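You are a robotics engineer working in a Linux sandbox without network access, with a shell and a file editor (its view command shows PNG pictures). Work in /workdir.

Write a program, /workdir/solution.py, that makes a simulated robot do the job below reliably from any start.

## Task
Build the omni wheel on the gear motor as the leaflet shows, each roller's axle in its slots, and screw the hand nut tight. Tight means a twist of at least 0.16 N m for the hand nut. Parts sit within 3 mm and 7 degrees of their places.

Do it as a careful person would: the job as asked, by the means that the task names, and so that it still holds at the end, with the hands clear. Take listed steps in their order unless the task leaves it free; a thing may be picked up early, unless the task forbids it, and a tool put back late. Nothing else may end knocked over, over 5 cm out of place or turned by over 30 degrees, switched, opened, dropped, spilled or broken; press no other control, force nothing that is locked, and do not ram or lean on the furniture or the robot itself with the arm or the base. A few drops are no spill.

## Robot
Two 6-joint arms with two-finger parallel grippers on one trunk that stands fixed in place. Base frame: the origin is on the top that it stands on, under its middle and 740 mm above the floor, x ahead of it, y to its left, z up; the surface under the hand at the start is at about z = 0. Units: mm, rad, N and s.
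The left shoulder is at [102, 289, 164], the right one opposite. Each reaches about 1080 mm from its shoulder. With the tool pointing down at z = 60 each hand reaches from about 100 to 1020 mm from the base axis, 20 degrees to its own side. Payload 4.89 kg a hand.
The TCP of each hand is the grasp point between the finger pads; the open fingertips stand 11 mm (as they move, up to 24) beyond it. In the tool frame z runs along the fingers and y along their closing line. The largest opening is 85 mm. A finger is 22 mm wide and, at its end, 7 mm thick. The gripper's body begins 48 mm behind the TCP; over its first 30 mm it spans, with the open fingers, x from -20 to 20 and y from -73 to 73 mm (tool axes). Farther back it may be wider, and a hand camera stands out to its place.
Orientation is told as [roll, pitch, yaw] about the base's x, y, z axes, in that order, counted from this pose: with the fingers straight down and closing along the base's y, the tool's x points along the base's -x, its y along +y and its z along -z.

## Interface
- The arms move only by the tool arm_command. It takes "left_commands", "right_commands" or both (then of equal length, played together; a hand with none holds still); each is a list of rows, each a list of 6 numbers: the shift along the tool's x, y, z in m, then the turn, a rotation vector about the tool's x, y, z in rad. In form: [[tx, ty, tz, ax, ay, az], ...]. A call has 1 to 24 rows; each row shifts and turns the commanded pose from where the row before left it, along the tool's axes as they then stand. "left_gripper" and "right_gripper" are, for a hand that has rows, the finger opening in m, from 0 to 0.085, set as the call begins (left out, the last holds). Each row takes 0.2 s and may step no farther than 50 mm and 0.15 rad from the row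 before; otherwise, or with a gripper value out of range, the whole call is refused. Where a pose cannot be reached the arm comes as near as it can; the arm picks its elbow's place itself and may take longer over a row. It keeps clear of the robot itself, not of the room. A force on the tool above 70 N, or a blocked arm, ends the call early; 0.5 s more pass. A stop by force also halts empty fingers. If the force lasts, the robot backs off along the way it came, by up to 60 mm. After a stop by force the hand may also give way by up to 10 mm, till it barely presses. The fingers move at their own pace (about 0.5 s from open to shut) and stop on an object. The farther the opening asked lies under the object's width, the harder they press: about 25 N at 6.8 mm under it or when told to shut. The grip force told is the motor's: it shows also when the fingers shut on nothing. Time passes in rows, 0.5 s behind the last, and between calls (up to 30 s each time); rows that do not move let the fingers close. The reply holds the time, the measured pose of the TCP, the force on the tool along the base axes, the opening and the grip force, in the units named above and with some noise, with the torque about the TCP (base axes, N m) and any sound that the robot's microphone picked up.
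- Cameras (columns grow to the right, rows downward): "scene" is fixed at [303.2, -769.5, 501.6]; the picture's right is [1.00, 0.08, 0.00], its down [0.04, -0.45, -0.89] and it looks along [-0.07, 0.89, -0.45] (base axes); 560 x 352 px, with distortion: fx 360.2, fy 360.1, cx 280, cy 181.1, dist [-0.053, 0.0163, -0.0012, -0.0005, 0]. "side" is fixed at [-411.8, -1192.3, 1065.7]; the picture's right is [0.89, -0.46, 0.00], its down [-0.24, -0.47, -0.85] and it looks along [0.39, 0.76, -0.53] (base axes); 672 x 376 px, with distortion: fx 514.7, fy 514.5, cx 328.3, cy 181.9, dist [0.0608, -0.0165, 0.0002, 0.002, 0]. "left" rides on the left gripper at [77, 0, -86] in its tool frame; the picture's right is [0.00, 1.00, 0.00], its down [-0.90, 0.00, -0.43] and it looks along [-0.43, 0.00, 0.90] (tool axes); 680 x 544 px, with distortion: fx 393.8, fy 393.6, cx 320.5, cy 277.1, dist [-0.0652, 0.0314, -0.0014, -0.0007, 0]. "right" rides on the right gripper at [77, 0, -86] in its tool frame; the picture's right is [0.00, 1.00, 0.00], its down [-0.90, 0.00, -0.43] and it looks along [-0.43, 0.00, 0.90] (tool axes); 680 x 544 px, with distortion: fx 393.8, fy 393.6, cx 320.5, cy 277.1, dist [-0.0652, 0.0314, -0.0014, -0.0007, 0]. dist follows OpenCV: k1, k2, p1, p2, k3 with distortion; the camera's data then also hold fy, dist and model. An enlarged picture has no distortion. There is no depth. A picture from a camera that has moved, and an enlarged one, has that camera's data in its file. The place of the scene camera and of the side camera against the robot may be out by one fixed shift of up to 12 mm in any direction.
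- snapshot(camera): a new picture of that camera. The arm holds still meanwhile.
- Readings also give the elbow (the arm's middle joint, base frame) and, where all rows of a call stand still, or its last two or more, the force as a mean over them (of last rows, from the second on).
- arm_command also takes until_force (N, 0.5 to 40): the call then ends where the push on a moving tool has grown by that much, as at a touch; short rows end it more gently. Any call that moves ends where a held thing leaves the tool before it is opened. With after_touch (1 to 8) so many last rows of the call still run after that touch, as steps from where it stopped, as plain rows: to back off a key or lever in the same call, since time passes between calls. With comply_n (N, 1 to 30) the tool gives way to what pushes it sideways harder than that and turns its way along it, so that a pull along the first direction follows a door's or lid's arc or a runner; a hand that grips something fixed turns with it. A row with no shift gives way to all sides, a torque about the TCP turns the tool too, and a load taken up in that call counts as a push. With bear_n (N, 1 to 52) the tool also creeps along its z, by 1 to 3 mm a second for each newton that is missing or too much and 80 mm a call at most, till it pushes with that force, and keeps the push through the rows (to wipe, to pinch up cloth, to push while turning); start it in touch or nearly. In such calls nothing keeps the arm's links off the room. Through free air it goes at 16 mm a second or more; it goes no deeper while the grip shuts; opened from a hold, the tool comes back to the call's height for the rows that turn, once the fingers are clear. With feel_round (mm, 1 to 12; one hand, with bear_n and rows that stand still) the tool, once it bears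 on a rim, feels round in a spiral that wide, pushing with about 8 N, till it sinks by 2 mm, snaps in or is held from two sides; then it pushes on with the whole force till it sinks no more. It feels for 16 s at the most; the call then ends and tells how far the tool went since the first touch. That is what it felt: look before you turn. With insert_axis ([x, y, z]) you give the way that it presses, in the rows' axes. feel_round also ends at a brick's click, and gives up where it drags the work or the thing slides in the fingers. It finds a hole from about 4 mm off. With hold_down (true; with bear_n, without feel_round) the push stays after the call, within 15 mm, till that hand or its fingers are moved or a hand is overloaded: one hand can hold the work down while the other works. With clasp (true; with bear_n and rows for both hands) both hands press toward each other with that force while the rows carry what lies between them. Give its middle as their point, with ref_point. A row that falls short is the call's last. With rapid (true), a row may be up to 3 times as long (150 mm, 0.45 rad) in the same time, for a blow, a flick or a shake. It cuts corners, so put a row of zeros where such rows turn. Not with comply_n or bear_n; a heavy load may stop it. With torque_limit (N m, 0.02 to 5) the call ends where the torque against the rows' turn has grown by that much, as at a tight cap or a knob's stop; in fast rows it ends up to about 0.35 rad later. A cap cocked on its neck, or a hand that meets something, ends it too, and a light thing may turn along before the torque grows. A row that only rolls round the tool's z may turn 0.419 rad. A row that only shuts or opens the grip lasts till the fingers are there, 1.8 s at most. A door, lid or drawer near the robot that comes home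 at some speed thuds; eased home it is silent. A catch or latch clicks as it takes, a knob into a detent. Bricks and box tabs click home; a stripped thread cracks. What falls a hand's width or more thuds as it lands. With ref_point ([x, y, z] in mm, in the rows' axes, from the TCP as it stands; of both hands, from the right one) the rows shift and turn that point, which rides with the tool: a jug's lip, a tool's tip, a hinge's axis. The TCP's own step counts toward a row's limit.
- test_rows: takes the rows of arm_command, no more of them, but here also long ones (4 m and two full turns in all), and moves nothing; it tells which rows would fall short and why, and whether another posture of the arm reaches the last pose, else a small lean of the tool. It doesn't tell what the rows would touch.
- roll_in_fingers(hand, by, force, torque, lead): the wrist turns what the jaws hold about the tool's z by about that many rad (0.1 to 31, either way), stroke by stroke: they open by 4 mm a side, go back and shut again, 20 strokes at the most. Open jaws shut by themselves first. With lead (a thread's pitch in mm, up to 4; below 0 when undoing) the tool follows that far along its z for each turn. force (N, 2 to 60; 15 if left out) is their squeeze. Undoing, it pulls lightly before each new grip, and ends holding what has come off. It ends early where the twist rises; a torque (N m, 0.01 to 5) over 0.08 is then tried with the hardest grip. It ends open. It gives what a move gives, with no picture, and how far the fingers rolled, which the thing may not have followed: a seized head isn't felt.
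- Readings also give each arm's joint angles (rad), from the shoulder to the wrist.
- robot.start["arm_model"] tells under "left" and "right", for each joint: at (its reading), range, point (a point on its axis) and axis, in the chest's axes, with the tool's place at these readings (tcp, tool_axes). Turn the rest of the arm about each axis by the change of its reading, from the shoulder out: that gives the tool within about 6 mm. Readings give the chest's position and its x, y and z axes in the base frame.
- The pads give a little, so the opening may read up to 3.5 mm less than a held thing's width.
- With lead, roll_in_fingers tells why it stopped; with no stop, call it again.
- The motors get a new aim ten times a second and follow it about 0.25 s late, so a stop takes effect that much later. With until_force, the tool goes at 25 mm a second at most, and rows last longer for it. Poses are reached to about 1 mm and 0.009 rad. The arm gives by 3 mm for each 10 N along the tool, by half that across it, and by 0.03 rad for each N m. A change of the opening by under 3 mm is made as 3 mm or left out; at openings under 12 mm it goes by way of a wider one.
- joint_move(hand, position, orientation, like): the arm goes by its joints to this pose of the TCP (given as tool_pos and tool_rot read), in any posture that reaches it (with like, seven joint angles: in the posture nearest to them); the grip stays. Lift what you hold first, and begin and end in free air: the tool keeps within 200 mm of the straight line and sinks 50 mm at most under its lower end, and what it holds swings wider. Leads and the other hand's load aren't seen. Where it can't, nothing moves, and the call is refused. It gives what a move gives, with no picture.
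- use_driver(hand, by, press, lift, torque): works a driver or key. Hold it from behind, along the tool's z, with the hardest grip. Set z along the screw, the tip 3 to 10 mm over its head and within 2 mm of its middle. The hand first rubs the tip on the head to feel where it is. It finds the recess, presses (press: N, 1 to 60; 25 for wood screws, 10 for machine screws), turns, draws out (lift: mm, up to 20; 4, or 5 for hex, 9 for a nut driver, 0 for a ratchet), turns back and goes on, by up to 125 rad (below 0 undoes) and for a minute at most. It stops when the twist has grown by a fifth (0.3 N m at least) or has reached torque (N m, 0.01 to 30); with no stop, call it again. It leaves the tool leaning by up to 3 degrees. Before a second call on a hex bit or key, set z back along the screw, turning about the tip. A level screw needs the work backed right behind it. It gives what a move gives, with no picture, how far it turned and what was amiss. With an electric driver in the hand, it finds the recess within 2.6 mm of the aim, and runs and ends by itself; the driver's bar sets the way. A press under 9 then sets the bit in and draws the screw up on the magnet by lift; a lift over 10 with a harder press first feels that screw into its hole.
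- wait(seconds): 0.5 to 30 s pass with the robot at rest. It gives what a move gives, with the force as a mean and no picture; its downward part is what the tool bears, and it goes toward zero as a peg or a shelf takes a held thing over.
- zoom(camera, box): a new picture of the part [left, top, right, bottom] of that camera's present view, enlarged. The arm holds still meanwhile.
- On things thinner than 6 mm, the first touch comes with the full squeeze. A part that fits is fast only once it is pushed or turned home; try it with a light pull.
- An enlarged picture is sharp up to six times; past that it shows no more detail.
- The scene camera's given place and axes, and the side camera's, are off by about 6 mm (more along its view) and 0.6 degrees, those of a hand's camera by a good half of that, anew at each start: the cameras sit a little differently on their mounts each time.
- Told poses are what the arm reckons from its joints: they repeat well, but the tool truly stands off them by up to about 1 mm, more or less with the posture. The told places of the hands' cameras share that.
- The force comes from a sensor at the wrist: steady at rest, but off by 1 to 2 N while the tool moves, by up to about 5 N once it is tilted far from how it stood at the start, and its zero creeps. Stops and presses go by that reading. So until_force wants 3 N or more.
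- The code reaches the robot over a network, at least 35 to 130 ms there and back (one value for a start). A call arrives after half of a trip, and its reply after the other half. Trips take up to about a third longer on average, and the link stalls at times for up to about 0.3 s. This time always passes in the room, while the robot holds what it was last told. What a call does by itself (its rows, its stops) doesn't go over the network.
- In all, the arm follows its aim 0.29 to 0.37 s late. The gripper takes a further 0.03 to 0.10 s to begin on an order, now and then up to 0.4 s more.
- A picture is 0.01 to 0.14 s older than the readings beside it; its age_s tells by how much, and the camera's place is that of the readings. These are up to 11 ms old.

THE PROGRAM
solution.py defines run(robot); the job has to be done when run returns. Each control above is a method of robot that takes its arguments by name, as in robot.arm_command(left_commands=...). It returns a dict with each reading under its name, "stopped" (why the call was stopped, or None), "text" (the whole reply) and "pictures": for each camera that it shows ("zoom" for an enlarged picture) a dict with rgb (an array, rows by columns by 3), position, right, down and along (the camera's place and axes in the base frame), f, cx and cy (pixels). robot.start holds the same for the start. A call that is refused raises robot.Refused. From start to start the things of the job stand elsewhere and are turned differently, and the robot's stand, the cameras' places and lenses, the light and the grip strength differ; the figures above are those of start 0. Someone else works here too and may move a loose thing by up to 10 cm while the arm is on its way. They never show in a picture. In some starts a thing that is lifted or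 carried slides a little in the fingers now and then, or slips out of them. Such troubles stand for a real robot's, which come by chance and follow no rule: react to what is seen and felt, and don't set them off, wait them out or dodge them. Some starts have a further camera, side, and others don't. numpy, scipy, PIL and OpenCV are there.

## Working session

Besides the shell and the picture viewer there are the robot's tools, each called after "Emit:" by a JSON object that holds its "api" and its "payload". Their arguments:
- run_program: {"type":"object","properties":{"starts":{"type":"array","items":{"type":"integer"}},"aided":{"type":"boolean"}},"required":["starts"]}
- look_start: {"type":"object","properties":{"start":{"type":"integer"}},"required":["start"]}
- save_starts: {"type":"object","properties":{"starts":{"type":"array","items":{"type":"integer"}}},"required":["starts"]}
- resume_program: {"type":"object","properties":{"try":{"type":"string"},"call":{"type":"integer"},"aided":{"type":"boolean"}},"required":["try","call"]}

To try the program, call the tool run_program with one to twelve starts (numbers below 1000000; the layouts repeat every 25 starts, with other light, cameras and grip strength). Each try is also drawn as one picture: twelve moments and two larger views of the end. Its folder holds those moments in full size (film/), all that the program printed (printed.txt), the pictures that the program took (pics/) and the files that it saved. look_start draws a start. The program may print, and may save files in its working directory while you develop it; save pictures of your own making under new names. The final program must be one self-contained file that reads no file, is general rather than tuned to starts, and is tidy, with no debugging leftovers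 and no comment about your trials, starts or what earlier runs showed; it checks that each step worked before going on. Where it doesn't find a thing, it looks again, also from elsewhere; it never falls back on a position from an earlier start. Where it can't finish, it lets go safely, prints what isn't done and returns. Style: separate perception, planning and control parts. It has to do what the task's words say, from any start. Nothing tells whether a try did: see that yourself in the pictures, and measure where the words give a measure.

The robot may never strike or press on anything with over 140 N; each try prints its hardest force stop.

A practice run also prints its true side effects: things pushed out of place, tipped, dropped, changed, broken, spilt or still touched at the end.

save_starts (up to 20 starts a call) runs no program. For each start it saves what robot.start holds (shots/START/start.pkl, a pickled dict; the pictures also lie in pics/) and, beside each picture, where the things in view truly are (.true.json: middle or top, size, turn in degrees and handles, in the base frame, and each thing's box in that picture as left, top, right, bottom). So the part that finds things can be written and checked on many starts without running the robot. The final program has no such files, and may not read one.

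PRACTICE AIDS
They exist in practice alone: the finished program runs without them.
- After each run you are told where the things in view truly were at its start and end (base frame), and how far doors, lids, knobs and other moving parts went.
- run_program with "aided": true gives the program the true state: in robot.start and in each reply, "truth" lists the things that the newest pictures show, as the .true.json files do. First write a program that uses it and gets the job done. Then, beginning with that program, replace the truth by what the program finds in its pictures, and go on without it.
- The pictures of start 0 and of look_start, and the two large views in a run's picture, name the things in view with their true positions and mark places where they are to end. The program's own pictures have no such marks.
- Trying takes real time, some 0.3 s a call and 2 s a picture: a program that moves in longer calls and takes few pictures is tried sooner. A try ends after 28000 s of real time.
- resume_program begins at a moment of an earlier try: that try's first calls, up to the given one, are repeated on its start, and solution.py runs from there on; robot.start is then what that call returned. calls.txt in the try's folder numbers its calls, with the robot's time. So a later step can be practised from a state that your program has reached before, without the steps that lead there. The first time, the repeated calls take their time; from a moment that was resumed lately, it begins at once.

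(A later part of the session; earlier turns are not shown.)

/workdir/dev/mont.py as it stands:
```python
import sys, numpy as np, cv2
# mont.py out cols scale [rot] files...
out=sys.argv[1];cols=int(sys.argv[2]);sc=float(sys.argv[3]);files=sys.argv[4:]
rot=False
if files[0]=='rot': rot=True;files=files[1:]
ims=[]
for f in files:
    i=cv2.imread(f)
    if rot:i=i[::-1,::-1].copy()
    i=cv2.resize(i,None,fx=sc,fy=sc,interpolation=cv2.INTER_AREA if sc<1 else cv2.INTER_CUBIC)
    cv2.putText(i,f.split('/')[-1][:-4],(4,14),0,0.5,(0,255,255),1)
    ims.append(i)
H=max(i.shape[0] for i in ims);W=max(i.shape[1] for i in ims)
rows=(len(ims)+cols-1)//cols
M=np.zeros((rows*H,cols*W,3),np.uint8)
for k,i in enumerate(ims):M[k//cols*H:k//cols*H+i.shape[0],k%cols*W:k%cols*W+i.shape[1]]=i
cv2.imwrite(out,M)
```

```bash
cd /workdir && grep -n "grasp\|inspected\|Looking\|close look\|searched\|white plate (" runs/023_start12/log.txt | sed -n '/white plate slipped/,$p' | head -22 | cut -c1-200; grep "inspected" runs/023_start12/log.txt | tr '\n' ' '; grep -n "seated" runs/023_start12/log.txt | tail -12; sed -n '/== step 0/,/fingers met/p' runs/023_start24/log.txt | cut -c1-200; python3 dev/mont.py v/m.png 3 0.7 runs/023_start12/dbg_236_search.jpg runs/023_start12/dbg_268_pick.jpg runs/023_start12/$(ls runs/023_start12 | grep inspect | tail -1) runs/023_start20/dbg_061_search.jpg $(ls runs/023_start24/dbg_*pick.jpg | head -2)
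```

```text
155:[call 219] Looking again: the white plate slipped out of the fingers.
162:   seated white plate (-0.4 -0.4 -0.0 | 0.0 -1.0 -0.0) 0.22 0.29
163:inspected 6
190:searched for white plate [312.75535013 114.59395875 137.04315264] [] []
212:searched for roller [ 2.69660686e+02  7.96862371e+01 -2.02694523e-01] [] [([272.0, 20.0, 56.0], 90), ([327.0, 63.0, 56.0], 90), ([304.0, 129.0, 56.0], 90), ([213.0, 61.0, 56.0], 90), ([235.0, 128.
213:   white plate (376.9 327.1 0.0 | 0.0 0.0 9.0)
230:   seated white plate (-0.3 -0.2 -0.2 | 0.3 -0.4 -0.0) 0.21 0.29
231:inspected 6
233:grasp white plate right (404.1 354.3 38.0 | 0.0 0.0 45.0) 0.5 2.0 456.3
234:   close look (376.9 327.1 0.0 | 0.0 0.0 9.0) (377.2 328.1 0.9 | 1.3 -1.8 9.0) 0.47
235:   searched (376.5 327.5 4.1 | 0.0 0.0 9.0) 0.49
236:[call 268] Looking again: the white plate doesn't show where it was seen.
243:   seated white plate (-0.2 -0.3 -0.1 | 0.2 -0.5 -0.0) 0.22 0.25
244:inspected 6
274:searched for white plate [312.75535013 114.59395875 137.04315264] [] []
296:searched for roller [ 2.69660686e+02  7.96862371e+01 -2.02694523e-01] [] [([272.0, 20.0, 56.0], 90), ([327.0, 63.0, 56.0], 90), ([304.0, 129.0, 56.0], 90), ([213.0, 61.0, 56.0], 90), ([235.0, 128.
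297:   white plate (376.9 327.0 0.0 | 0.0 0.0 9.0)
314:   seated white plate (-0.3 -0.5 0.0 | 0.0 -1.1 -0.1) 0.22 0.25
315:inspected 6
317:grasp white plate right (359.4 361.3 38.0 | 0.0 0.0 117.0) 0.5 2.0 561.2
318:   close look (376.9 327.0 0.0 | 0.0 0.0 9.0) (376.5 327.5 -0.5 | 0.0 0.0 9.0) 0.44
319:   searched (376.6 327.4 4.6 | 0.0 0.0 9.0) 0.51
inspected 1 inspected 6 inspected 6 inspected 6 inspected 6 inspected 6 inspected 6 inspected 6 inspected 6 inspected 6 inspected 6 inspected 6 inspected 6 inspected 6 inspected 6 inspected 6 inspected 6 inspected 6 inspected 6 inspected 5 808:   seated white plate (-0.3 -0.1 -0.2 | 0.1 -1.0 -0.0) 0.20 0.29
816:   seated roller (1.2 -0.6 0.2 | -0.0 0.1 -0.2) 0.79 1.00
817:   seated roller (0.5 -0.0 1.2 | -0.0 0.2 0.2) 0.86 1.00
818:   seated roller (1.5 -0.1 0.1 | 0.1 -0.2 -0.1) 0.86 1.00
819:   seated roller (-0.2 0.2 0.3 | -0.1 0.5 -1.0) 0.85 1.00
820:   seated roller (1.6 0.1 0.6 | 0.1 0.7 0.3) 0.93 1.00
821:   seated white plate (-0.4 -0.5 -0.2 | 0.1 -1.0 0.0) 0.20 0.25
889:   seated roller (1.1 0.5 1.8 | 0.1 0.0 0.4) 0.77 1.00
890:   seated roller (1.0 -0.3 3.4 | -0.4 1.6 0.8) 0.75 1.00
891:   seated roller (0.8 0.6 1.9 | 0.5 -0.6 -0.3) 0.85 1.00
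892:   seated roller (0.4 0.8 1.9 | -0.4 0.8 -1.8) 0.77 1.00
893:   seated roller (1.2 0.1 2.1 | 0.2 0.2 0.6) 0.78 1.00
== step 0 call 31 t 46.2
   grip 21.0 -> 21.1 0.0 [-0.5 -0.4 -0.4]
grasp blue plate right (406.3 387.6 27.0 | 0.0 0.0 -40.6) 0.5 2.0 49.8
   close look (377.1 412.7 0.0 | 0.0 0.0 31.4) (376.6 412.4 -0.1 | 0.0 0.0 31.3) 0.90
   note: 56.5 stopped in row 11 (right hand): TOUCH | at (406.0 387.3 37.2 | -0.1 -0.3 -41.0) [-0.7 -0.5  0.8] [0.04, -0.06, 0.01] 21.1
   note: 57.9 stopped in row 4 (right hand): TOUCH | at (406.0 387.4 37.2 | -0.1 -0.3 -41.0) [-1.4 -1.6  5.2] [-0.01, -0.02, 0.01] 21.1
[call 39] Looking again: the fingers met something at the blue plate.
== step 0 call 61 t 79.1
   grip 21.0 -> 21.1 0.0 [-0.3 -0.2 -0.5]
grasp blue plate right (372.4 347.2 27.0 | 0.0 0.0 32.5) 0.5 2.0 82.4
   close look (339.9 326.5 0.0 | 0.0 0.0 32.5) (340.1 326.4 -0.6 | 0.0 0.0 32.5) 0.89
   grip 0 -> 13.5 21.6 [-0.6 -0.3  0.3]
[call 72] While testing: drop blue plate d=62 (286.2 36.3 147.0 | 0.0 -0.2 20.7)
   grip 0 -> 0.0 17.8 [-0.4  0.3 -0.1]
[call 74] Looking again: the blue plate slipped out of the fingers.
   seated blue plate (0.1 0.2 -0.1 | -0.0 0.2 0.6) 0.10 0.22
inspected 0
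   guess (254.9 34.5 18.5 | -15.5 -0.6 33.7) (255.0 33.9 24.6 | -20.8 -3.5 30.8) 0.66 1.00 -0.4
   guess (255.6 29.7 25.4 | -30.8 -3.7 29.8) (255.0 33.9 24.6 | -20.8 -3.5 30.8) 0.66 1.00 -0.4
   guess (251.8 23.9 48.9 | -30.8 -3.7 29.8) (255.0 33.9 24.7 | -20.8 -3.5 30.8) 0.66 1.00 -0.3
   guess (256.4 40.7 15.7 | -4.3 -14.9 34.2) (255.0 33.9 24.6 | -20.8 -3.5 30.8) 0.66 1.00 -0.4
   guess (255.1 36.1 18.9 | 0.0 0.0 33.6) (255.0 33.9 24.6 | -20.8 -3.5 30.8) 0.66 1.00 -0.4
   guess (247.7 15.3 73.8 | -30.8 -3.7 29.8) (247.7 18.9 65.6 | -29.8 -3.2 28.9) 0.15 0.48 -2.9
   guess (244.9 39.5 52.1 | 46.0 -7.7 35.1) (245.4 40.2 51.6 | 44.2 -12.8 34.7) 0.15 0.64 -8.3
   guess (245.9 15.7 67.4 | -26.6 16.5 29.7) (247.7 17.4 60.9 | -27.9 12.4 28.6) 0.12 0.46 -0.6
   guess (242.8 7.0 94.7 | -27.7 14.4 25.2) (244.8 7.7 91.8 | -25.8 10.4 26.5) 0.12 0.36 -3.2
searched for blue plate [286.08793578  36.38795888 146.8654025 ] ['(255.0 33.9 24.6 | -20.8 -3.5 30.8)'] [([256.0, 34.0, 33.0], 21)]
   blue plate (255.0 33.9 24.6 | -20.8 -3.5 30.8)
   white plate (365.6 138.8 0.0 | 0.0 0.0 65.3)
   green plate (410.1 -182.5 0.0 | 0.0 0.0 38.6)
   hand nut (88.9 -39.5 0.0 | 0.0 0.0 13.7)
   roller (228.0 -226.9 20.0 | 0.0 0.0 173.8)
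   roller (222.1 -279.0 20.0 | 0.0 0.0 173.6)
   roller (233.6 -175.1 20.0 | 0.0 0.0 173.8)
   roller (190.5 199.1 20.0 | 0.0 0.0 173.4)
   roller (216.5 -330.5 20.0 | 0.0 0.0 173.6)
   roller (197.3 251.0 20.0 | 0.0 0.0 173.9)
   roller (202.9 302.8 20.0 | 0.0 0.0 173.9)
   roller (209.4 -385.8 20.0 | 0.0 0.0 174.5)
   roller (184.6 147.4 20.0 | 0.0 0.0 173.4)
   roller (181.1 95.6 20.0 | 0.0 0.0 175.1)
   roller holder (222.4 -280.3 0.0 | 0.0 0.0 173.6)
   roller holder (191.7 198.6 0.0 | 0.0 0.0 173.7)
   off aim (420.0 420.0 420.0 | 0.0 0.0 20.7) at (419.3 417.4 418.7 | 0.3 0.2 20.7) [0.3 1.2 0.3]
calibrated left (2.5 -1.9 5.1 | -0.1 0.3 -0.2) ['(268.5 -19.9 -0.2 | 0.0 0.0 -0.1)', '(268.5 -20.0 0.1 | 0.0 0.0 18.0)'] 0.6077411273528168
   grip 21.0 -> 21.1 0.0 [ 0.6 -0.7 -0.4]
grasp blue plate left (281.8 61.0 52.2 | -20.8 -3.5 30.8) 0.5 2.0 185.1
   close look (255.0 33.9 24.6 | -20.8 -3.5 30.8) (255.4 34.8 25.2 | -20.8 -3.5 30.7) 0.93
   grip 0 -> 13.5 21.9 [0.2 0.5 0.2]
[call 131] Looking again: the blue plate lay against the wheel.
   note: 218.0 stopped in row 21 (left hand): TOUCH | at (428.7 353.8 27.1 | -0.2 0.1 0.2) [0.7 0.9 0.2] [-0.12, 0.06, 0.02] 13.5
   put down (390.1 354.6 0.2 | 0.0 -0.0 0.1)
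   grip 20.0 -> 19.5 0.1 [ 0.8  0.5 -0.2]
   seated blue plate (0.3 -0.3 0.1 | 0.2 -0.4 -0.9) 0.06 0.00
inspected 0
   guess (389.9 354.4 0.0 | 0.0 0.0 0.0) (389.3 353.7 -0.8 | -0.2 0.3 0.1) 0.56 1.00 10.0
   guess (380.6 351.3 18.9 | 0.0 0.0 0.0) (389.3 353.7 -0.8 | -0.2 0.3 0.1) 0.56 1.00 10.0
   guess (378.4 350.5 26.0 | -12.6 9.0 -1.0) (389.3 353.7 -0.8 | -0.2 0.3 0.1) 0.56 1.00 10.0
   guess (374.7 352.3 27.0 | 4.9 14.7 0.6) (382.0 354.4 15.9 | 1.9 5.8 0.4) 0.22 0.85 10.0
   guess (383.2 356.4 31.3 | 24.4 -19.7 0.5) (388.9 354.7 4.1 | 5.3 -3.8 0.6) 0.37 1.00 10.0
   guess (367.7 353.7 48.6 | 4.9 14.7 0.6) (373.7 352.4 35.2 | -1.5 10.6 -0.7) 0.13 0.51 10.0
   guess (362.0 353.9 64.6 | 27.2 15.5 8.6) (363.7 354.1 58.4 | 28.3 15.0 6.8) 0.09 0.36 10.0
   guess (375.9 350.9 68.7 | 7.2 -46.0 -3.1) (376.4 351.7 61.8 | 4.0 -51.6 -2.7) 0.15 0.50 10.0
   guess (359.9 344.0 70.8 | 7.8 30.1 69.3) (360.9 345.7 69.3 | 9.5 28.3 68.1) 0.09 0.35 10.0
searched for blue plate [3.90093049e+02 3.54632102e+02 1.86555143e-01] ['(389.3 353.7 -0.8 | -0.2 0.3 0.1)'] [([390.0, 351.0, 7.0], 0)]
   blue plate (389.3 353.7 -0.8 | -0.2 0.3 0.1)
   white plate (365.9 138.7 0.0 | 0.0 0.0 65.3)
   green plate (410.3 -182.7 0.0 | 0.0 0.0 38.6)
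   hand nut (88.7 -39.7 0.0 | 0.0 0.0 14.0)
   roller (222.2 -279.2 20.0 | 0.0 0.0 173.8)
   roller (233.9 -175.3 20.0 | 0.0 0.0 173.9)
   roller (195.9 250.9 20.0 | 0.0 0.0 173.8)
   roller (228.4 -226.9 20.0 | 0.0 0.0 173.8)
   roller (190.2 199.1 20.0 | 0.0 0.0 173.4)
   roller (202.5 302.8 20.0 | 0.0 0.0 174.1)
   roller (216.9 -330.0 20.0 | 0.0 0.0 173.6)
   roller (209.8 -385.6 20.0 | 0.0 0.0 174.3)
   roller (177.7 93.8 20.0 | 0.0 0.0 173.1)
   roller (185.1 147.9 20.0 | 0.0 0.0 173.3)
   roller holder (191.6 198.5 0.0 | 0.0 0.0 173.6)
   roller holder (222.5 -280.6 0.0 | 0.0 0.0 173.6)
== step 0 call 172 t 281.7
   grip 21.0 -> 21.1 0.1 [-0.4 -0.9 -0.4]
grasp blue plate right (427.9 353.9 26.0 | -0.2 0.3 0.1) 0.5 2.0 285.1
   close look (389.3 353.7 -0.8 | -0.2 0.3 0.1) (389.5 353.8 -0.6 | -0.2 0.3 0.2) 0.87
   grip 0 -> 13.5 21.8 [-0.7  0.1  0.5]
   setting (306.9 -7.3 73.9 | 0.1 -0.1 18.1) 5.656024057929184
   held (0.0 0.4 -0.9 | -0.1 -0.1 -0.2) 0.96 1
   held (-0.2 0.1 0.0 | -0.1 -0.1 0.0) 0.96 1
   note: 313.9 stopped in row 7 (right hand): TOUCH | at (307.3 -7.7 73.1 | -0.1 0.0 18.1) [ 0.2 -0.7  0.2] [0.09, 0.0, 0.01] 13.5
   down 0.1 (0.4 -0.3 -0.0 | 0.0 -0.1 0.3) [ 0.2 -0.7  0.2] [0.09, 0.0, 0.01]
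   grip 20.0 -> 19.5 0.1 [-0.3 -0.4 -0.1]
   seated blue plate (0.4 -0.1 -0.4 | 0.0 0.1 0.3) 0.88 1.00
== step 1 call 196 t 317.9
   grip 36.2 -> 37.0 0.2 [-0.2 -0.6 -1.1]
grasp roller right (177.7 93.8 35.9 | 0.0 0.0 -6.9) 0.5 2.0 319.6
   close look (177.7 93.8 20.0 | 0.0 0.0 173.1) (181.0 96.8 20.4 | 0.0 0.0 173.8) 0.91
   grip 0 -> 27.7 21.8 [0.6 0.5 1. ]
   setting (307.7 31.7 70.5 | -13.9 -0.1 -35.7) 3.606261732577897
   held (0.2 -0.3 -0.6 | 0.0 -0.5 1.3) 0.96 1
   plate (270.3 -20.6 45.9 | -0.1 0.3 18.3) 0.91
   down -1.1 (0.1 0.9 -0.9 | -0.1 0.1 0.1) [-0.3 -0.7  1.9] [0.03, 0.0, 0.02]
   grip 33.6 -> 33.3 0.0 [ 0.1 -0.3  0.4]
   plate (269.7 -20.7 45.7 | -0.1 0.2 17.9) 0.91
   seated roller (-0.5 0.2 -0.1 | -0.3 0.4 -0.0) 0.81 1.00
== step 2 call 217 t 347.7
   grip 36.2 -> 36.3 0.1 [ 0.3 -0.9 -0.6]
grasp roller right (233.9 -175.3 35.9 | 0.0 0.0 -6.1) 0.5 2.0 349.1
   close look (233.9 -175.3 20.0 | 0.0 0.0 173.9) (235.1 -174.7 20.5 | 0.0 0.0 173.7) 0.90
   grip 0 -> 27.7 21.8 [-0.6 -0.2  0.1]
   setting (210.3 -39.8 70.8 | -6.6 0.1 107.9) 3.2053285819213464
   held (0.2 -0.3 0.9 | -0.0 -0.5 0.3) 0.89 1
   plate (270.6 -20.0 45.7 | 0.0 0.0 18.0) 0.93
   down -1.8 (0.1 0.6 -1.8 | 0.3 -0.1 0.1) [-1.  -0.3  1.5] [0.01, -0.15, 0.0]
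   grip 34.2 -> 34.3 0.0 [-0.9  0.2 -0.3]
   plate (270.5 -19.9 45.3 | 0.0 -0.0 17.9) 0.92
   seated roller (-0.0 -0.0 -1.0 | -0.0 0.9 0.1) 0.93 1.00
== step 3 call 238 t 380.0
   grip 36.2 -> 37.3 0.1 [-0.5 -0.4 -1.1]
grasp roller right (185.1 147.9 35.9 | 0.0 0.0 173.3) 0.5 2.0 381.4
   close look (185.1 147.9 20.0 | 0.0 0.0 173.3) (186.2 148.6 20.0 | 0.0 0.0 173.7) 0.89
   grip 0 -> 27.7 22.1 [-0.1  0.5  0. ]
   setting (331.4 -39.7 69.8 | 14.0 0.3 71.9) 3.57306736455266
   held (-0.4 -0.7 -0.3 | -0.0 0.1 0.3) 0.81 1
   plate (270.3 -20.0 45.8 | 0.1 0.2 17.9) 0.90
   down -0.5 (0.7 -0.5 -0.4 | -0.2 0.2 0.0) [-0.2 -0.2  1.6] [0.03, -0.16, -0.01]
   grip 34.2 -> 34.3 0.1 [-0.4 -0.2  0.5]
   plate (270.2 -20.0 45.6 | -0.0 0.1 17.9) 0.91
   seated roller (1.1 0.7 -0.8 | -0.1 -0.5 0.3) 0.82 1.00
== step 4 call 259 t 412.1
   grip 36.2 -> 37.3 0.1 [-0.5 -0.4 -0.3]
grasp roller right (228.4 -226.9 35.9 | 0.0 0.0 -6.2) 0.5 2.0 413.5
   close look (228.4 -226.9 20.0 | 0.0 0.0 173.8) (229.0 -226.3 20.4 | 0.0 0.0 173.6) 0.90
   grip 0 -> 27.7 22.0 [-0.3 -0.1  0. ]
   setting (233.9 30.8 70.6 | -7.1 0.2 35.7) 3.1302272439385526
   held (-0.7 -0.3 0.7 | -0.0 0.3 0.0) 0.88 1
   plate (270.7 -20.4 45.7 | -0.0 -0.0 17.9) 0.91
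   down -1.7 (0.2 0.7 -1.6 | -0.2 0.1 0.2) [ 0.1 -0.3  1.5] [0.01, 0.0, 0.0]
   grip 34.2 -> 34.3 0.1 [-0.2 -0.4 -0.2]
   plate (270.6 -20.6 45.3 | -0.1 0.0 17.9) 0.88
   seated roller (-0.1 0.6 -0.5 | -0.1 0.9 0.0) 0.89 1.00
== step 5 call 280 t 443.9
   grip 36.2 -> 37.3 0.1 [-0.2 -0.1 -0.8]
grasp roller right (190.2 199.1 35.9 | 0.0 0.0 -6.6) 0.5 2.0 445.4
   close look (190.2 199.1 20.0 | 0.0 0.0 173.4) (192.2 200.0 20.1 | 0.0 0.0 173.8) 0.91
   grip 0 -> 27.7 21.7 [-0.3 -0.8  0.3]
   setting (270.2 -82.9 70.8 | -6.7 -0.1 -179.9) 3.1154796371168025
   held (-0.1 0.3 0.4 | -0.0 -0.9 0.1) 0.91 1
   plate (270.1 -19.7 45.9 | 0.1 0.1 17.9) 0.92
   down -1.5 (-0.6 -0.7 -1.6 | 0.0 0.1 -0.0) [-0.3 -1.   1.7] [-0.03, 0.03, 0.03]
   grip 34.2 -> 34.3 0.1 [-0.7  0.4 -0.4]
   plate (270.1 -19.3 45.8 | -0.0 0.0 17.8) 0.89
   seated roller (0.2 0.7 -1.1 | 0.0 0.6 -0.0) 0.83 1.00
== step 6 call 302 t 479.3
   plate (270.3 -19.7 45.4 | 0.0 0.2 17.8) 0.88
   seated roller (-0.1 -1.0 -0.6 | -0.1 -0.7 0.6) 0.78 1.00
   seated roller (0.2 0.0 -1.4 | 0.2 -0.7 -0.1) 0.85 1.00
   seated roller (1.3 -0.6 -1.3 | -0.1 -0.1 0.1) 0.81 1.00
   seated roller (-0.7 -0.3 -1.5 | 0.1 0.5 -0.4) 0.83 1.00
   seated roller (1.6 0.6 -1.1 | 0.0 -0.1 0.1) 0.96 1.00
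   seated white plate (0.3 0.4 -0.6 | -0.2 -0.9 -0.1) 0.17 0.17
inspected 6
   grip 21.0 -> 20.8 0.1 [-0.5 -0.3 -1. ]
grasp white plate right (399.4 157.5 38.0 | 0.0 0.0 29.3) 0.5 2.0 486.9
   close look (365.9 138.7 0.0 | 0.0 0.0 65.3) (365.7 138.3 -0.4 | 0.0 0.0 65.3) 0.92
   grip 0 -> 13.5 22.1 [ 0.5 -0.5 -0.1]
[call 316] While testing: drop white plate d=58 (295.8 24.7 137.3 | -0.0 0.5 10.8)
   grip 0 -> 0.0 17.7 [ 0.   0.3 -0.6]
[call 318] Looking again: the white plate slipped out of the fingers.
   plate (270.0 -20.6 45.2 | 0.1 0.1 17.8) 0.90
   seated roller (-0.3 -1.9 -1.2 | -0.1 0.3 -0.1) 0.76 1.00
   seated roller (-0.9 0.7 -0.9 | 0.1 -0.7 -0.1) 0.89 1.00
   seated roller (2.1 -0.6 -1.0 | -0.1 0.3 0.0) 0.83 1.00
   seated roller (-1.0 -0.3 -1.5 | 0.1 0.4 -0.6) 0.83 1.00
   seated roller (0.6 -0.5 -1.3 | -0.0 -0.4 -0.0) 0.90 1.00
   seated white plate (-0.3 -0.3 -0.7 | -0.4 -0.8 -0.3) 0.16 0.17
inspected 6
   guess (360.4 116.5 0.0 | 0.0 0.0 48.0) (361.0 118.8 -1.4 | 0.0 -0.2 47.0) 0.80 1.00 10.0
   guess (351.2 104.2 18.9 | 0.0 0.0 48.0) (361.0 118.8 -1.4 | 0.0 -0.2 47.0) 0.80 1.00 10.0
   guess (344.1 108.7 17.7 | 14.2 6.2 48.8) (345.5 109.1 15.7 | 11.1 5.8 47.8) 0.17 0.86 3.1
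   guess (354.3 120.3 10.4 | 9.5 -12.3 51.8) (361.0 118.8 -1.4 | 0.1 -0.2 47.0) 0.80 1.00 10.0
   guess (348.1 91.3 36.3 | -15.4 1.9 42.9) (347.3 93.4 31.3 | -13.2 3.0 42.6) 0.15 0.72 -9.5
   guess (334.0 97.8 39.1 | 14.2 6.2 48.8) (334.3 99.3 37.9 | 14.6 7.2 50.6) 0.14 0.65 -8.1
   guess (334.9 84.8 42.6 | -1.7 15.4 47.8) (336.8 85.6 41.5 | -2.1 13.0 44.4) 0.15 0.68 -7.1
   guess (323.0 71.2 67.3 | -1.7 15.4 47.8) (323.0 72.2 66.1 | -1.3 14.6 46.3) 0.12 0.74 10.0
   guess (325.3 97.2 57.9 | 28.3 -13.2 59.1) (326.8 96.7 56.7 | 24.7 -9.1 60.8) 0.14 0.70 -10.4
searched for white plate [296.15935078  24.60967201 137.09348218] ['(361.0 118.8 -1.4 | 0.0 -0.2 47.0)'] [([360.0, 119.0, 15.0], 0)]
   guess (210.3 -42.7 77.7 | 17.7 14.8 105.2) (212.9 -38.4 54.9 | 18.8 0.5 107.4) 0.72 0.00 -12.5
   guess (264.7 -83.0 78.0 | -18.9 13.2 -2.2) (269.5 -81.4 55.8 | -12.5 -1.0 0.1) 0.60 0.00 -12.5
   guess (232.9 13.8 84.3 | 45.7 4.1 36.0) (235.2 16.0 78.1 | 43.3 10.3 35.5) 0.25 0.75 -1.3
   guess (298.5 18.4 71.5 | -20.9 -9.7 156.1) (305.9 28.1 55.8 | -21.6 -0.8 143.2) 0.67 0.00 -12.5
   guess (263.4 -85.7 86.0 | -45.5 -6.1 174.0) (269.6 -82.6 61.7 | -43.9 -3.2 176.5) 0.27 1.00 -8.8
   guess (298.5 18.6 72.8 | -42.9 -18.1 161.5) (306.0 28.0 55.9 | -40.4 -1.1 143.3) 0.67 0.00 -12.4
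   guess (297.7 19.8 71.5 | -20.3 10.9 135.2) (305.9 28.1 55.8 | -27.3 0.2 143.0) 0.65 0.00 -12.6
   guess (312.5 -43.3 82.5 | -45.5 6.1 66.0) (327.5 -38.1 54.7 | -46.3 0.3 71.8) 0.59 0.00 -12.9
   guess (231.9 15.7 80.9 | 1.5 -45.8 7.9) (235.7 26.4 59.2 | -8.6 -30.1 23.6) 0.40 0.94 -12.6
   guess (209.6 -43.3 78.4 | -9.4 21.0 101.1) (212.8 -38.4 54.6 | -10.1 0.8 107.4) 0.63 0.00 -12.3
   guess (295.4 16.5 79.3 | 1.1 22.9 128.8) (298.7 15.4 78.8 | 4.0 25.1 130.6) 0.28 0.68 -1.9
   guess (310.7 -46.1 86.6 | -4.4 -45.7 96.1) (321.0 -41.5 64.9 | -12.2 -47.3 105.9) 0.31 0.89 -12.8
   guess (318.7 -39.8 73.9 | -19.6 12.1 66.5) (327.5 -38.2 54.7 | -18.0 -0.1 72.0) 0.60 0.00 -12.9
   guess (209.0 -47.3 85.4 | -20.6 -41.9 119.4) (212.9 -38.4 54.6 | -11.6 -0.5 107.0) 0.68 0.00 -12.3
   guess (316.0 -42.6 76.1 | 1.8 -22.9 85.3) (327.6 -38.0 54.6 | 3.4 -0.3 72.4) 0.60 0.00 -12.7
   guess (264.1 -83.5 75.3 | 16.8 15.9 173.8) (269.5 -81.4 55.8 | 19.7 1.0 -179.9) 0.60 0.00 -12.5
   guess (209.0 -46.4 86.8 | -45.3 8.2 108.0) (212.5 -39.0 57.3 | -43.6 15.7 105.2) 0.41 1.00 -12.7
   guess (234.9 19.6 74.5 | 18.5 13.8 36.5) (235.2 27.9 55.4 | 22.6 4.1 37.3) 0.65 0.00 -13.4
   guess (226.9 6.3 96.1 | -22.8 2.7 42.3) (227.3 9.1 87.6 | -23.2 14.1 35.9) 0.16 0.58 7.0
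   guess (289.2 -54.7 127.8 | 18.2 42.8 15.7) (282.8 -53.8 125.7 | 32.6 48.8 37.7) 0.17 0.40 10.0
   guess (225.0 -4.4 122.1 | -23.0 40.8 77.1) (226.9 -12.1 124.0 | -35.7 50.2 61.2) 0.18 0.37 10.0
searched for roller [ 2.70074008e+02 -2.02621900e+01  8.34964803e-02] [] [([270.0, -81.0, 56.0], 90), ([327.0, -38.0, 56.0], 90), ([306.0, 28.0, 56.0], 90), ([213.0, -38.0, 56.0], 90), ([235.0, 28.0, 
   white plate (361.0 118.8 -1.4 | 0.0 -0.2 47.0)
   green plate (410.0 -181.4 0.0 | 0.0 0.0 38.5)
   hand nut (88.8 -39.3 0.0 | 0.0 0.0 14.1)
   roller (216.6 -329.5 20.0 | 0.0 0.0 173.4)
   roller (222.2 -278.9 20.0 | 0.0 0.0 173.8)
   roller (210.2 -383.0 20.0 | 0.0 0.0 174.0)
   roller (203.1 302.9 20.0 | 0.0 0.0 173.8)
   roller (197.7 251.1 20.0 | 0.0 0.0 173.9)
   roller holder (222.6 -280.2 0.0 | 0.0 0.0 173.6)
   roller holder (191.7 198.7 0.0 | 0.0 0.0 173.6)
== step 6 call 363 t 604.2
   plate (270.3 -20.7 45.4 | 0.1 0.1 17.8) 0.90
   seated roller (-0.3 -2.0 -1.3 | -0.0 0.2 -0.0) 0.77 1.00
   seated roller (-0.9 0.7 -0.9 | 0.1 -0.6 -0.2) 0.90 1.00
   seated roller (2.1 -0.6 -1.0 | -0.2 0.4 -0.1) 0.83 1.00
   seated roller (-1.0 -0.3 -1.5 | 0.1 0.5 -0.7) 0.83 1.00
   seated roller (0.7 -0.5 -1.3 | -0.1 -0.3 -0.1) 0.92 1.00
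   seated white plate (-0.1 -0.5 -0.6 | -0.4 -1.2 -0.2) 0.16 0.17
inspected 6
   grip 21.0 -> 20.8 0.0 [ 0.6  0.2 -0.9]
grasp white plate right (365.6 156.9 36.7 | -0.1 -0.2 83.0) 0.5 2.0 612.0
   close look (361.0 118.8 -1.4 | 0.0 -0.2 47.0) (360.7 118.3 -0.3 | 0.0 -0.2 47.0) 0.93
   grip 0 -> 13.5 21.5 [ 0.6 -0.1  0.1]
   setting (293.0 10.1 97.2 | 0.1 -0.0 53.7) 6.9499953837037225
   held (-0.3 -1.2 -0.5 | -0.1 0.2 0.5) 0.94 1
   held (-0.2 -0.0 0.4 | -0.0 -0.0 0.0) 0.95 1
   note: 637.0 stopped in row 24 (right hand): TOUCH | at (292.3 10.3 97.8 | -0.3 0.0 54.3) [ 0.5  0.3 -1.7] [0.01, 0.01, 0.01] 13.5
   down 0.7 (0.6 -0.5 0.8 | -0.3 -0.1 0.1) [ 0.5  0.3 -1.7] [0.01, 0.01, 0.01]
   grip 20.0 -> 20.1 0.1 [-0.1  0.6  0.1]
   seated white plate (0.6 -0.5 0.3 | -0.0 0.1 0.0) 0.91 1.00
== step 7 call 389 t 641.1
   grip 36.2 -> 36.0 0.1 [ 0.4 -0.1 -1.3]
grasp roller right (222.4 -277.0 35.8 | -6.9 0.0 -6.2) 0.5 2.0 642.9
   close look (222.2 -278.9 20.0 | 0.0 0.0 173.8) (223.4 -277.6 20.6 | 0.0 0.0 173.9) 0.90
   grip 0 -> 27.7 22.0 [ 0.5  0.7 -0.1]
   setting (271.0 42.4 100.5 | 7.0 -0.1 179.8) 3.530085225690197
   held (0.0 -0.9 1.3 | 0.0 -1.5 0.2) 0.88 1
   plate (270.6 -19.9 60.1 | -0.0 0.1 17.8) 0.92
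   note: 672.3 stopped in row 15 (right hand): TOUCH | at (270.3 42.5 101.9 | 7.1 1.4 -179.7) [ 1.3 -0.3  0.8] [-0.05, 0.14, 0.03] 27.7
   down -0.2 (-0.0 -0.3 -0.2 | 0.1 0.0 0.1) [ 1.3 -0.3  0.8] [-0.05, 0.14, 0.03]
   grip 34.2 -> 34.3 0.0 [ 0.9  0.4 -0.2]
   plate (270.3 -20.2 59.9 | -0.0 0.1 17.8) 0.92
   seated roller (-0.6 0.5 -0.6 | -0.1 -0.4 -0.2) 0.85 1.00
== step 8 call 411 t 676.4
   grip 36.2 -> 37.3 0.1 [ 0.4 -0.1 -0.4]
grasp roller right (197.7 251.1 35.9 | 0.0 0.0 173.9) 0.5 2.0 677.9
   close look (197.7 251.1 20.0 | 0.0 0.0 173.9) (197.8 252.1 20.4 | 0.0 0.0 173.9) 0.83
   grip 0 -> 27.7 22.0 [ 0.   0.2 -0.1]
   setting (233.5 -70.4 100.4 | 7.0 -0.0 -36.0) 3.2996942049107822
   held (-1.6 -0.3 1.0 | -0.0 -0.9 0.1) 0.91 1
   plate (270.6 -20.3 59.9 | -0.0 0.1 17.8) 0.93
   note: 707.9 stopped in row 15 (right hand): TOUCH | at (233.0 -69.5 101.4 | 7.2 0.9 -35.7) [-0.1  0.9  0.8] [-0.09, -0.06, 0.01] 27.7
   down -0.1 (0.2 0.3 -0.1 | 0.2 0.0 0.1) [-0.1  0.9  0.8] [-0.09, -0.06, 0.01]
   grip 34.2 -> 34.3 0.1 [-0.2  0.5 -0.5]
   plate (270.4 -20.1 59.9 | -0.0 0.1 17.9) 0.94
   seated roller (-0.1 0.7 -1.2 | 0.1 -1.0 0.0) 0.81 1.00
== step 9 call 433 t 711.9
   grip 36.2 -> 37.3 0.0 [-0.3  0.2 -0.5]
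grasp roller right (217.4 -322.7 38.1 | -20.6 0.0 -6.6) 0.5 2.0 713.5
   close look (216.6 -329.5 20.0 | 0.0 0.0 173.4) (217.8 -329.3 20.4 | 0.0 0.0 173.7) 0.85
   grip 0 -> 27.7 21.5 [0.9 0.3 0.2]
   setting (327.9 -1.9 104.0 | -0.1 -0.2 -72.2) 2.960973117955536
   held (-0.6 0.3 1.1 | -0.0 -1.2 0.3) 0.82 1
   plate (270.0 -20.3 60.2 | -0.1 0.0 17.9) 0.92
   note: 738.0 stopped in row 15 (right hand): TOUCH | at (327.0 -1.8 104.8 | -0.2 1.1 -72.1) [-0.1  0.9  0.6] [-0.17, 0.01, 0.01] 27.7
   down -0.7 (-0.1 -0.1 -0.7 | -0.0 0.1 -0.2) [-0.1  0.9  0.6] [-0.17, 0.01, 0.01]
   grip 34.2 -> 33.7 0.0 [0.1 0.7 0.1]
   plate (270.0 -20.4 59.9 | -0.0 0.1 18.0) 0.93
   seated roller (0.3 0.5 -0.9 | -0.1 0.5 -0.4) 0.80 1.00
== step 10 call 455 t 742.1
   grip 36.2 -> 37.0 0.1 [ 0.6  0.6 -0.9]
grasp roller right (203.1 302.9 35.9 | 0.0 0.0 -6.2) 0.5 2.0 743.7
   close look (203.1 302.9 20.0 | 0.0 0.0 173.8) (203.8 303.6 20.5 | 0.0 0.0 173.9) 0.87
   grip 0 -> 27.7 21.5 [0.  0.1 0.4]
   setting (210.6 -0.6 100.2 | -7.0 -0.2 72.1) 3.002298057770515
   held (-0.3 0.1 1.1 | 0.0 -0.4 0.2) 0.87 1
   plate (270.7 -20.2 59.9 | 0.0 0.0 18.0) 0.93
   down -1.0 (0.7 0.1 -1.0 | -0.1 -0.1 0.2) [0.3 0.3 2.5] [-0.04, 0.06, 0.0]
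   grip 34.2 -> 34.3 0.2 [0.4 0.5 0. ]
   plate (271.1 -20.6 59.8 | -0.0 0.0 17.7) 0.94
   seated roller (-0.5 0.7 -1.3 | 0.0 0.8 -0.1) 0.87 1.00
== step 11 call 476 t 772.8
   grip 36.2 -> 37.3 0.1 [-0.1 -0.2 -0.5]
grasp roller right (217.4 -381.8 36.4 | -7.5 22.7 -8.9) 3.0 2.0 774.4
   close look (210.2 -383.0 20.0 | 0.0 0.0 174.0) (211.8 -382.8 20.5 | 0.0 0.0 173.7) 0.98
   grip 0 -> 28.1 22.1 [1.2 0.3 0.9]
   setting (313.2 -66.9 100.7 | 7.6 23.0 38.4) 1.8423560957102456
   held (-0.6 -0.5 1.0 | -0.1 0.4 0.3) 0.86 1
   plate (270.7 -20.3 59.9 | 0.0 -0.0 17.6) 0.89
   note: 800.3 stopped in row 14 (right hand): TOUCH | at (312.9 -66.7 102.1 | 7.7 22.6 38.8) [0.  0.2 1.1] [0.07, -0.01, -0.03] 28.1
   down 0.0 (0.3 -0.4 0.1 | 0.0 0.0 0.0) [0.  0.2 1.1] [0.07, -0.01, -0.03]
   grip 34.6 -> 34.3 0.1 [ 0.3 -0.8  0.9]
   plate (270.4 -20.4 59.8 | 0.0 -0.0 17.9) 0.93
   seated roller (-0.1 0.4 -0.8 | -0.0 0.6 -0.0) 0.73 1.00
== step 12 call 499 t 804.4
   plate (270.6 -20.6 59.5 | -0.0 0.1 17.9) 0.95
   seated roller (-1.8 -0.5 -1.1 | -0.1 -0.5 0.5) 0.74 1.00
   seated roller (-0.6 0.8 -0.8 | 0.1 -0.8 0.2) 0.73 1.00
   seated roller (1.4 -0.9 -1.5 | -0.1 0.7 -0.6) 0.75 1.00
   seated roller (-0.5 0.4 -1.1 | 0.1 0.6 -0.2) 0.83 1.00
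   seated roller (0.9 -0.2 -1.6 | -0.0 -0.5 0.1) 0.84 1.00
   seated green plate (0.4 -0.4 -0.7 | -0.1 0.3 0.2) 0.31 0.00
inspected 12
   grip 21.0 -> 20.8 0.0 [-0.4  0.4 -0.7]
grasp green plate right (445.8 -179.8 27.0 | 0.0 0.0 2.5) 0.5 2.0 809.0
   close look (410.0 -181.4 0.0 | 0.0 0.0 38.5) (409.8 -182.1 -0.5 | 0.0 0.0 38.6) 0.90
   grip 0 -> 13.5 22.0 [-0.3  0.8  0.5]
[call 513] While testing: drop green plate d=46 (303.7 -52.0 147.5 | 0.1 -0.1 -49.5)
   grip 0 -> 0.0 17.6 [ 0.4  0.7 -0.5]
[call 515] Looking again: the green plate slipped out of the fingers.
   plate (270.6 -20.4 59.5 | -0.0 0.1 17.9) 0.92
   seated roller (-2.1 -0.5 -1.2 | -0.1 -1.0 0.7) 0.77 1.00
   seated roller (-1.2 -0.3 -0.7 | 0.1 -0.9 0.3) 0.83 1.00
   seated roller (1.4 -0.8 -1.5 | -0.1 0.5 -0.6) 0.73 1.00
   seated roller (-0.3 0.5 -1.2 | 0.1 0.6 -0.2) 0.82 1.00
   seated roller (0.6 -0.4 -1.6 | -0.0 -0.5 0.0) 0.75 0.93
   seated green plate (0.4 -0.2 -0.8 | -0.1 0.2 0.1) 0.33 0.00
inspected 12
   guess (285.0 -134.3 52.4 | 39.5 -26.8 28.6) (288.0 -136.9 47.0 | 31.8 -30.1 29.3) 0.83 1.00 2.2
   guess (288.1 -138.1 47.4 | 25.2 -18.6 34.2) (288.0 -136.9 47.0 | 31.8 -30.1 29.3) 0.83 1.00 2.2
   guess (294.2 -136.3 26.5 | 25.2 -18.6 34.2) (288.0 -136.9 47.0 | 31.8 -30.1 29.3) 0.83 1.00 2.2
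   guess (293.7 -138.6 31.5 | 9.2 -29.7 36.0) (288.0 -136.9 47.0 | 31.8 -30.1 29.3) 0.83 1.00 2.2
   guess (275.8 -135.3 78.8 | 39.5 -26.8 28.6) (284.6 -136.4 60.3 | 38.0 -24.3 28.3) 0.19 0.75 10.0
   guess (298.7 -139.8 14.3 | -4.3 -14.9 34.2) (294.6 -137.4 28.9 | 0.4 -20.5 32.4) 0.14 0.75 -4.6
   guess (283.2 -146.2 65.2 | -45.5 10.8 24.3) (281.9 -145.9 66.2 | -46.6 8.9 26.9) 0.12 0.62 10.0
   guess (280.4 -134.7 78.0 | 23.1 -41.5 29.5) (280.9 -134.3 71.7 | 34.0 -40.3 25.4) 0.17 0.63 10.0
searched for green plate [303.68043705 -52.00817281 147.40552469] ['(288.0 -136.9 47.0 | 31.8 -30.1 29.3)'] [([289.0, -142.0, 49.0], 43)]
   green plate (288.0 -136.9 47.0 | 31.8 -30.1 29.3)
   hand nut (88.5 -39.6 0.0 | 0.0 0.0 13.9)
   roller holder (200.3 199.1 0.0 | 0.0 0.0 171.4)
   roller holder (222.6 -280.2 0.0 | 0.0 0.0 173.6)
   grip 21.0 -> 20.8 0.1 [-0.4 -0.3 -0.4]
grasp green plate right (295.3 -122.7 95.5 | 4.5 -19.5 74.2) 3.0 2.0 880.8
   close look (288.0 -136.9 47.0 | 31.8 -30.1 29.3) (288.3 -136.4 46.7 | 31.8 -30.1 29.3) 0.88
   grip 0 -> 13.5 21.2 [-1.   1.  -0.5]
[call 556] Looking again: the green plate lay against the wheel.
   note: 908.0 stopped in row 17 (right hand): TOUCH | at (440.5 184.9 34.9 | 0.4 23.2 36.3) [ 0.7 -0.1  1.5] [0.07, -0.04, 0.0] 11.9
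   put down (404.7 159.5 9.9 | 0.0 0.3 -0.0)
   grip 18.4 -> 18.2 0.2 [ 0.  -0.5  0.8]
   plate (270.2 -20.3 59.6 | -0.1 0.1 17.9) 0.94
   seated roller (-2.0 -0.4 -1.1 | -0.1 -0.7 0.5) 0.74 1.00
   seated roller (-1.2 -0.3 -0.7 | 0.1 -0.9 0.2) 0.80 1.00
   seated roller (1.4 -0.9 -1.5 | -0.1 0.5 -0.6) 0.76 1.00
   seated roller (-0.3 0.5 -1.2 | 0.1 0.7 -0.2) 0.85 1.00
   seated roller (1.7 -0.8 -1.3 | 0.0 -0.2 -0.1) 0.85 1.00
   seated green plate (0.1 -0.0 -0.7 | -0.2 0.3 0.0) 0.35 0.00
inspected 12
   guess (404.5 159.2 0.0 | 0.0 0.0 0.0) (404.4 158.3 -1.2 | -0.2 0.1 -0.1) 0.82 1.00 10.0
   guess (398.4 153.1 18.9 | 0.0 0.0 0.0) (404.4 158.3 -1.2 | -0.2 0.1 -0.1) 0.82 1.00 10.0
   guess (396.1 149.3 26.8 | -12.6 9.0 -1.0) (404.4 158.3 -1.2 | -0.2 0.1 -0.1) 0.82 1.00 10.0
   guess (395.3 151.1 24.9 | 4.9 14.7 0.6) (404.4 158.3 -1.2 | -0.1 0.1 -0.1) 0.82 1.00 10.0
   guess (398.4 152.6 28.8 | 30.9 -2.5 4.1) (404.4 158.3 -1.2 | -0.1 0.1 -0.1) 0.82 1.00 10.0
   guess (390.2 141.5 49.2 | -12.6 9.0 -1.0) (392.1 147.1 37.0 | -8.1 6.1 -1.3) 0.13 0.45 10.0
   guess (384.4 140.6 63.1 | 13.1 28.3 8.1) (389.2 142.9 57.5 | 8.6 24.9 5.5) 0.10 0.36 10.0
   guess (392.1 144.8 64.3 | 30.9 -36.6 -10.4) (396.7 149.9 47.1 | 34.3 -34.0 -12.1) 0.17 0.50 10.0
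   guess (386.1 133.5 70.6 | -13.1 28.3 63.9) (385.7 132.8 71.4 | -16.8 27.0 64.2) 0.08 0.33 10.0
searched for green plate [404.74850819 159.45987494   9.86080231] ['(404.4 158.3 -1.2 | -0.1 0.1 -0.1)'] [([403.0, 156.0, 5.0], 0)]
   green plate (404.4 158.3 -1.2 | -0.1 0.1 -0.1)
   hand nut (88.4 -39.4 0.0 | 0.0 0.0 14.1)
   roller holder (200.2 199.2 0.0 | 0.0 0.0 171.4)
   roller holder (222.6 -280.2 0.0 | 0.0 0.0 173.6)
== step 12 call 594 t 963.7
   plate (270.3 -20.3 59.5 | -0.1 0.1 17.9) 0.94
   seated roller (-2.1 -0.5 -1.2 | -0.1 -0.8 0.6) 0.79 1.00
   seated roller (-1.2 -0.3 -0.8 | 0.1 -1.2 0.2) 0.83 1.00
   seated roller (1.4 -0.8 -1.5 | -0.1 0.5 -0.6) 0.75 1.00
   seated roller (-0.3 0.5 -1.2 | 0.1 0.6 -0.2) 0.84 1.00
   seated roller (1.7 -0.8 -1.4 | 0.0 -0.3 -0.0) 0.85 1.00
   seated green plate (0.3 0.0 -0.7 | -0.3 0.3 0.1) 0.33 0.00
inspected 12
   grip 21.0 -> 21.1 0.2 [ 0.1  1.3 -0.4]
grasp green plate right (433.5 179.4 25.7 | -0.1 0.2 35.9) 0.5 2.0 969.7
   close look (404.4 158.3 -1.2 | -0.1 0.1 -0.1) (404.3 158.5 -0.4 | -0.1 0.1 -0.1) 0.90
   grip 0 -> 13.5 22.3 [0.  0.7 1.1]
   setting (304.1 -31.4 116.1 | 0.1 0.0 -18.0) 2.390883453288307
   held (-0.3 -0.0 -0.3 | -0.0 0.1 0.2) 0.96 1
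   held (0.1 -0.4 -0.2 | -0.0 0.0 -0.0) 0.97 1
   down 0.3 (-0.0 0.1 0.4 | -0.0 0.2 0.1) [-1.   0.2  4.9] [-0.17, 0.02, 0.03]
   grip 20.0 -> 20.1 0.0 [-0.3  0.5  0. ]
   seated green plate (0.1 0.2 -0.2 | -0.2 0.2 0.1) 0.86 1.00
== step 13 call 620 t 998.5
   grip 44.5 -> 44.9 0.0 [0.2 0.4 0. ]
grasp hand nut right (89.2 -40.6 30.1 | 0.0 0.0 32.1) 0.5 2.0 1000.2
   close look (88.4 -39.4 0.0 | 0.0 0.0 14.1) (91.8 -35.6 -0.1 | 0.0 0.0 13.9) 0.99
   grip 0 -> 37.0 21.7 [0.  0.5 0.3]
   setting (270.9 -18.6 136.9 | 0.0 0.1 162.2) 10.0
   held (0.9 -2.2 -0.3 | -0.1 -0.8 -0.0) 0.97 1
   note: 1024.2 stopped in row 10 (right hand): TOUCH | at (269.5 -19.8 137.2 | 0.0 0.6 162.4) [-0.5  0.6  0.7] [-0.04, -0.02, 0.01] 37.0
   down 0.6 (0.5 0.0 0.6 | 0.3 0.1 0.3) [-0.5  0.6  0.7] [-0.04, -0.02, 0.01]
   turned (270.0 -19.8 136.9 | 0.0 0.9 69.9) [-3.2  1.4  3.2] [-0.07, 0.02, 0.04]
   turned (270.4 -20.2 136.7 | -0.2 1.0 -22.2) [-3.6  1.7  3.4] [-0.11, 0.06, 0.03]
   turned (269.7 -20.7 136.2 | -0.3 0.9 -114.1) [-0.3  2.6  4.7] [-0.11, -0.01, 0.0]
   pulled 0.0 [ 4.  -0.1 -5.2]
   note: 1107.4 fingers rolled: 15.533 / strokes: 6 | at (269.5 -20.2 132.9 | 0.7 -0.1 -103.8) [-0.3  0.6 -0.1] [-0.11, -0.05, 0.0] 55.1
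   note: 1173.5 fingers rolled: 15.708 / strokes: 6 | at (269.8 -19.9 129.8 | -0.2 -0.5 -104.5) [0.1 0.8 0.3] [-0.11, -0.01, 0.02] 55.1
   note: 1198.6 fingers rolled: 1.501 / strokes: 3 / stopped: the twist at the wrist rose to the torque asked for | at (269.7 -20.0 129.9 | -0.2 0.2 -28.2) [0.1 0.5 0.8] [-0.09, 0.0, 0.01] 55.4
nut ['(270.1 -20.4 99.6 | 0.0 0.0 3.2)'] (270.1 -20.3 98.4 | 0.0 0.0 0.0)
[call 652] Done: the wheel is built and its hand nut is tight.
```

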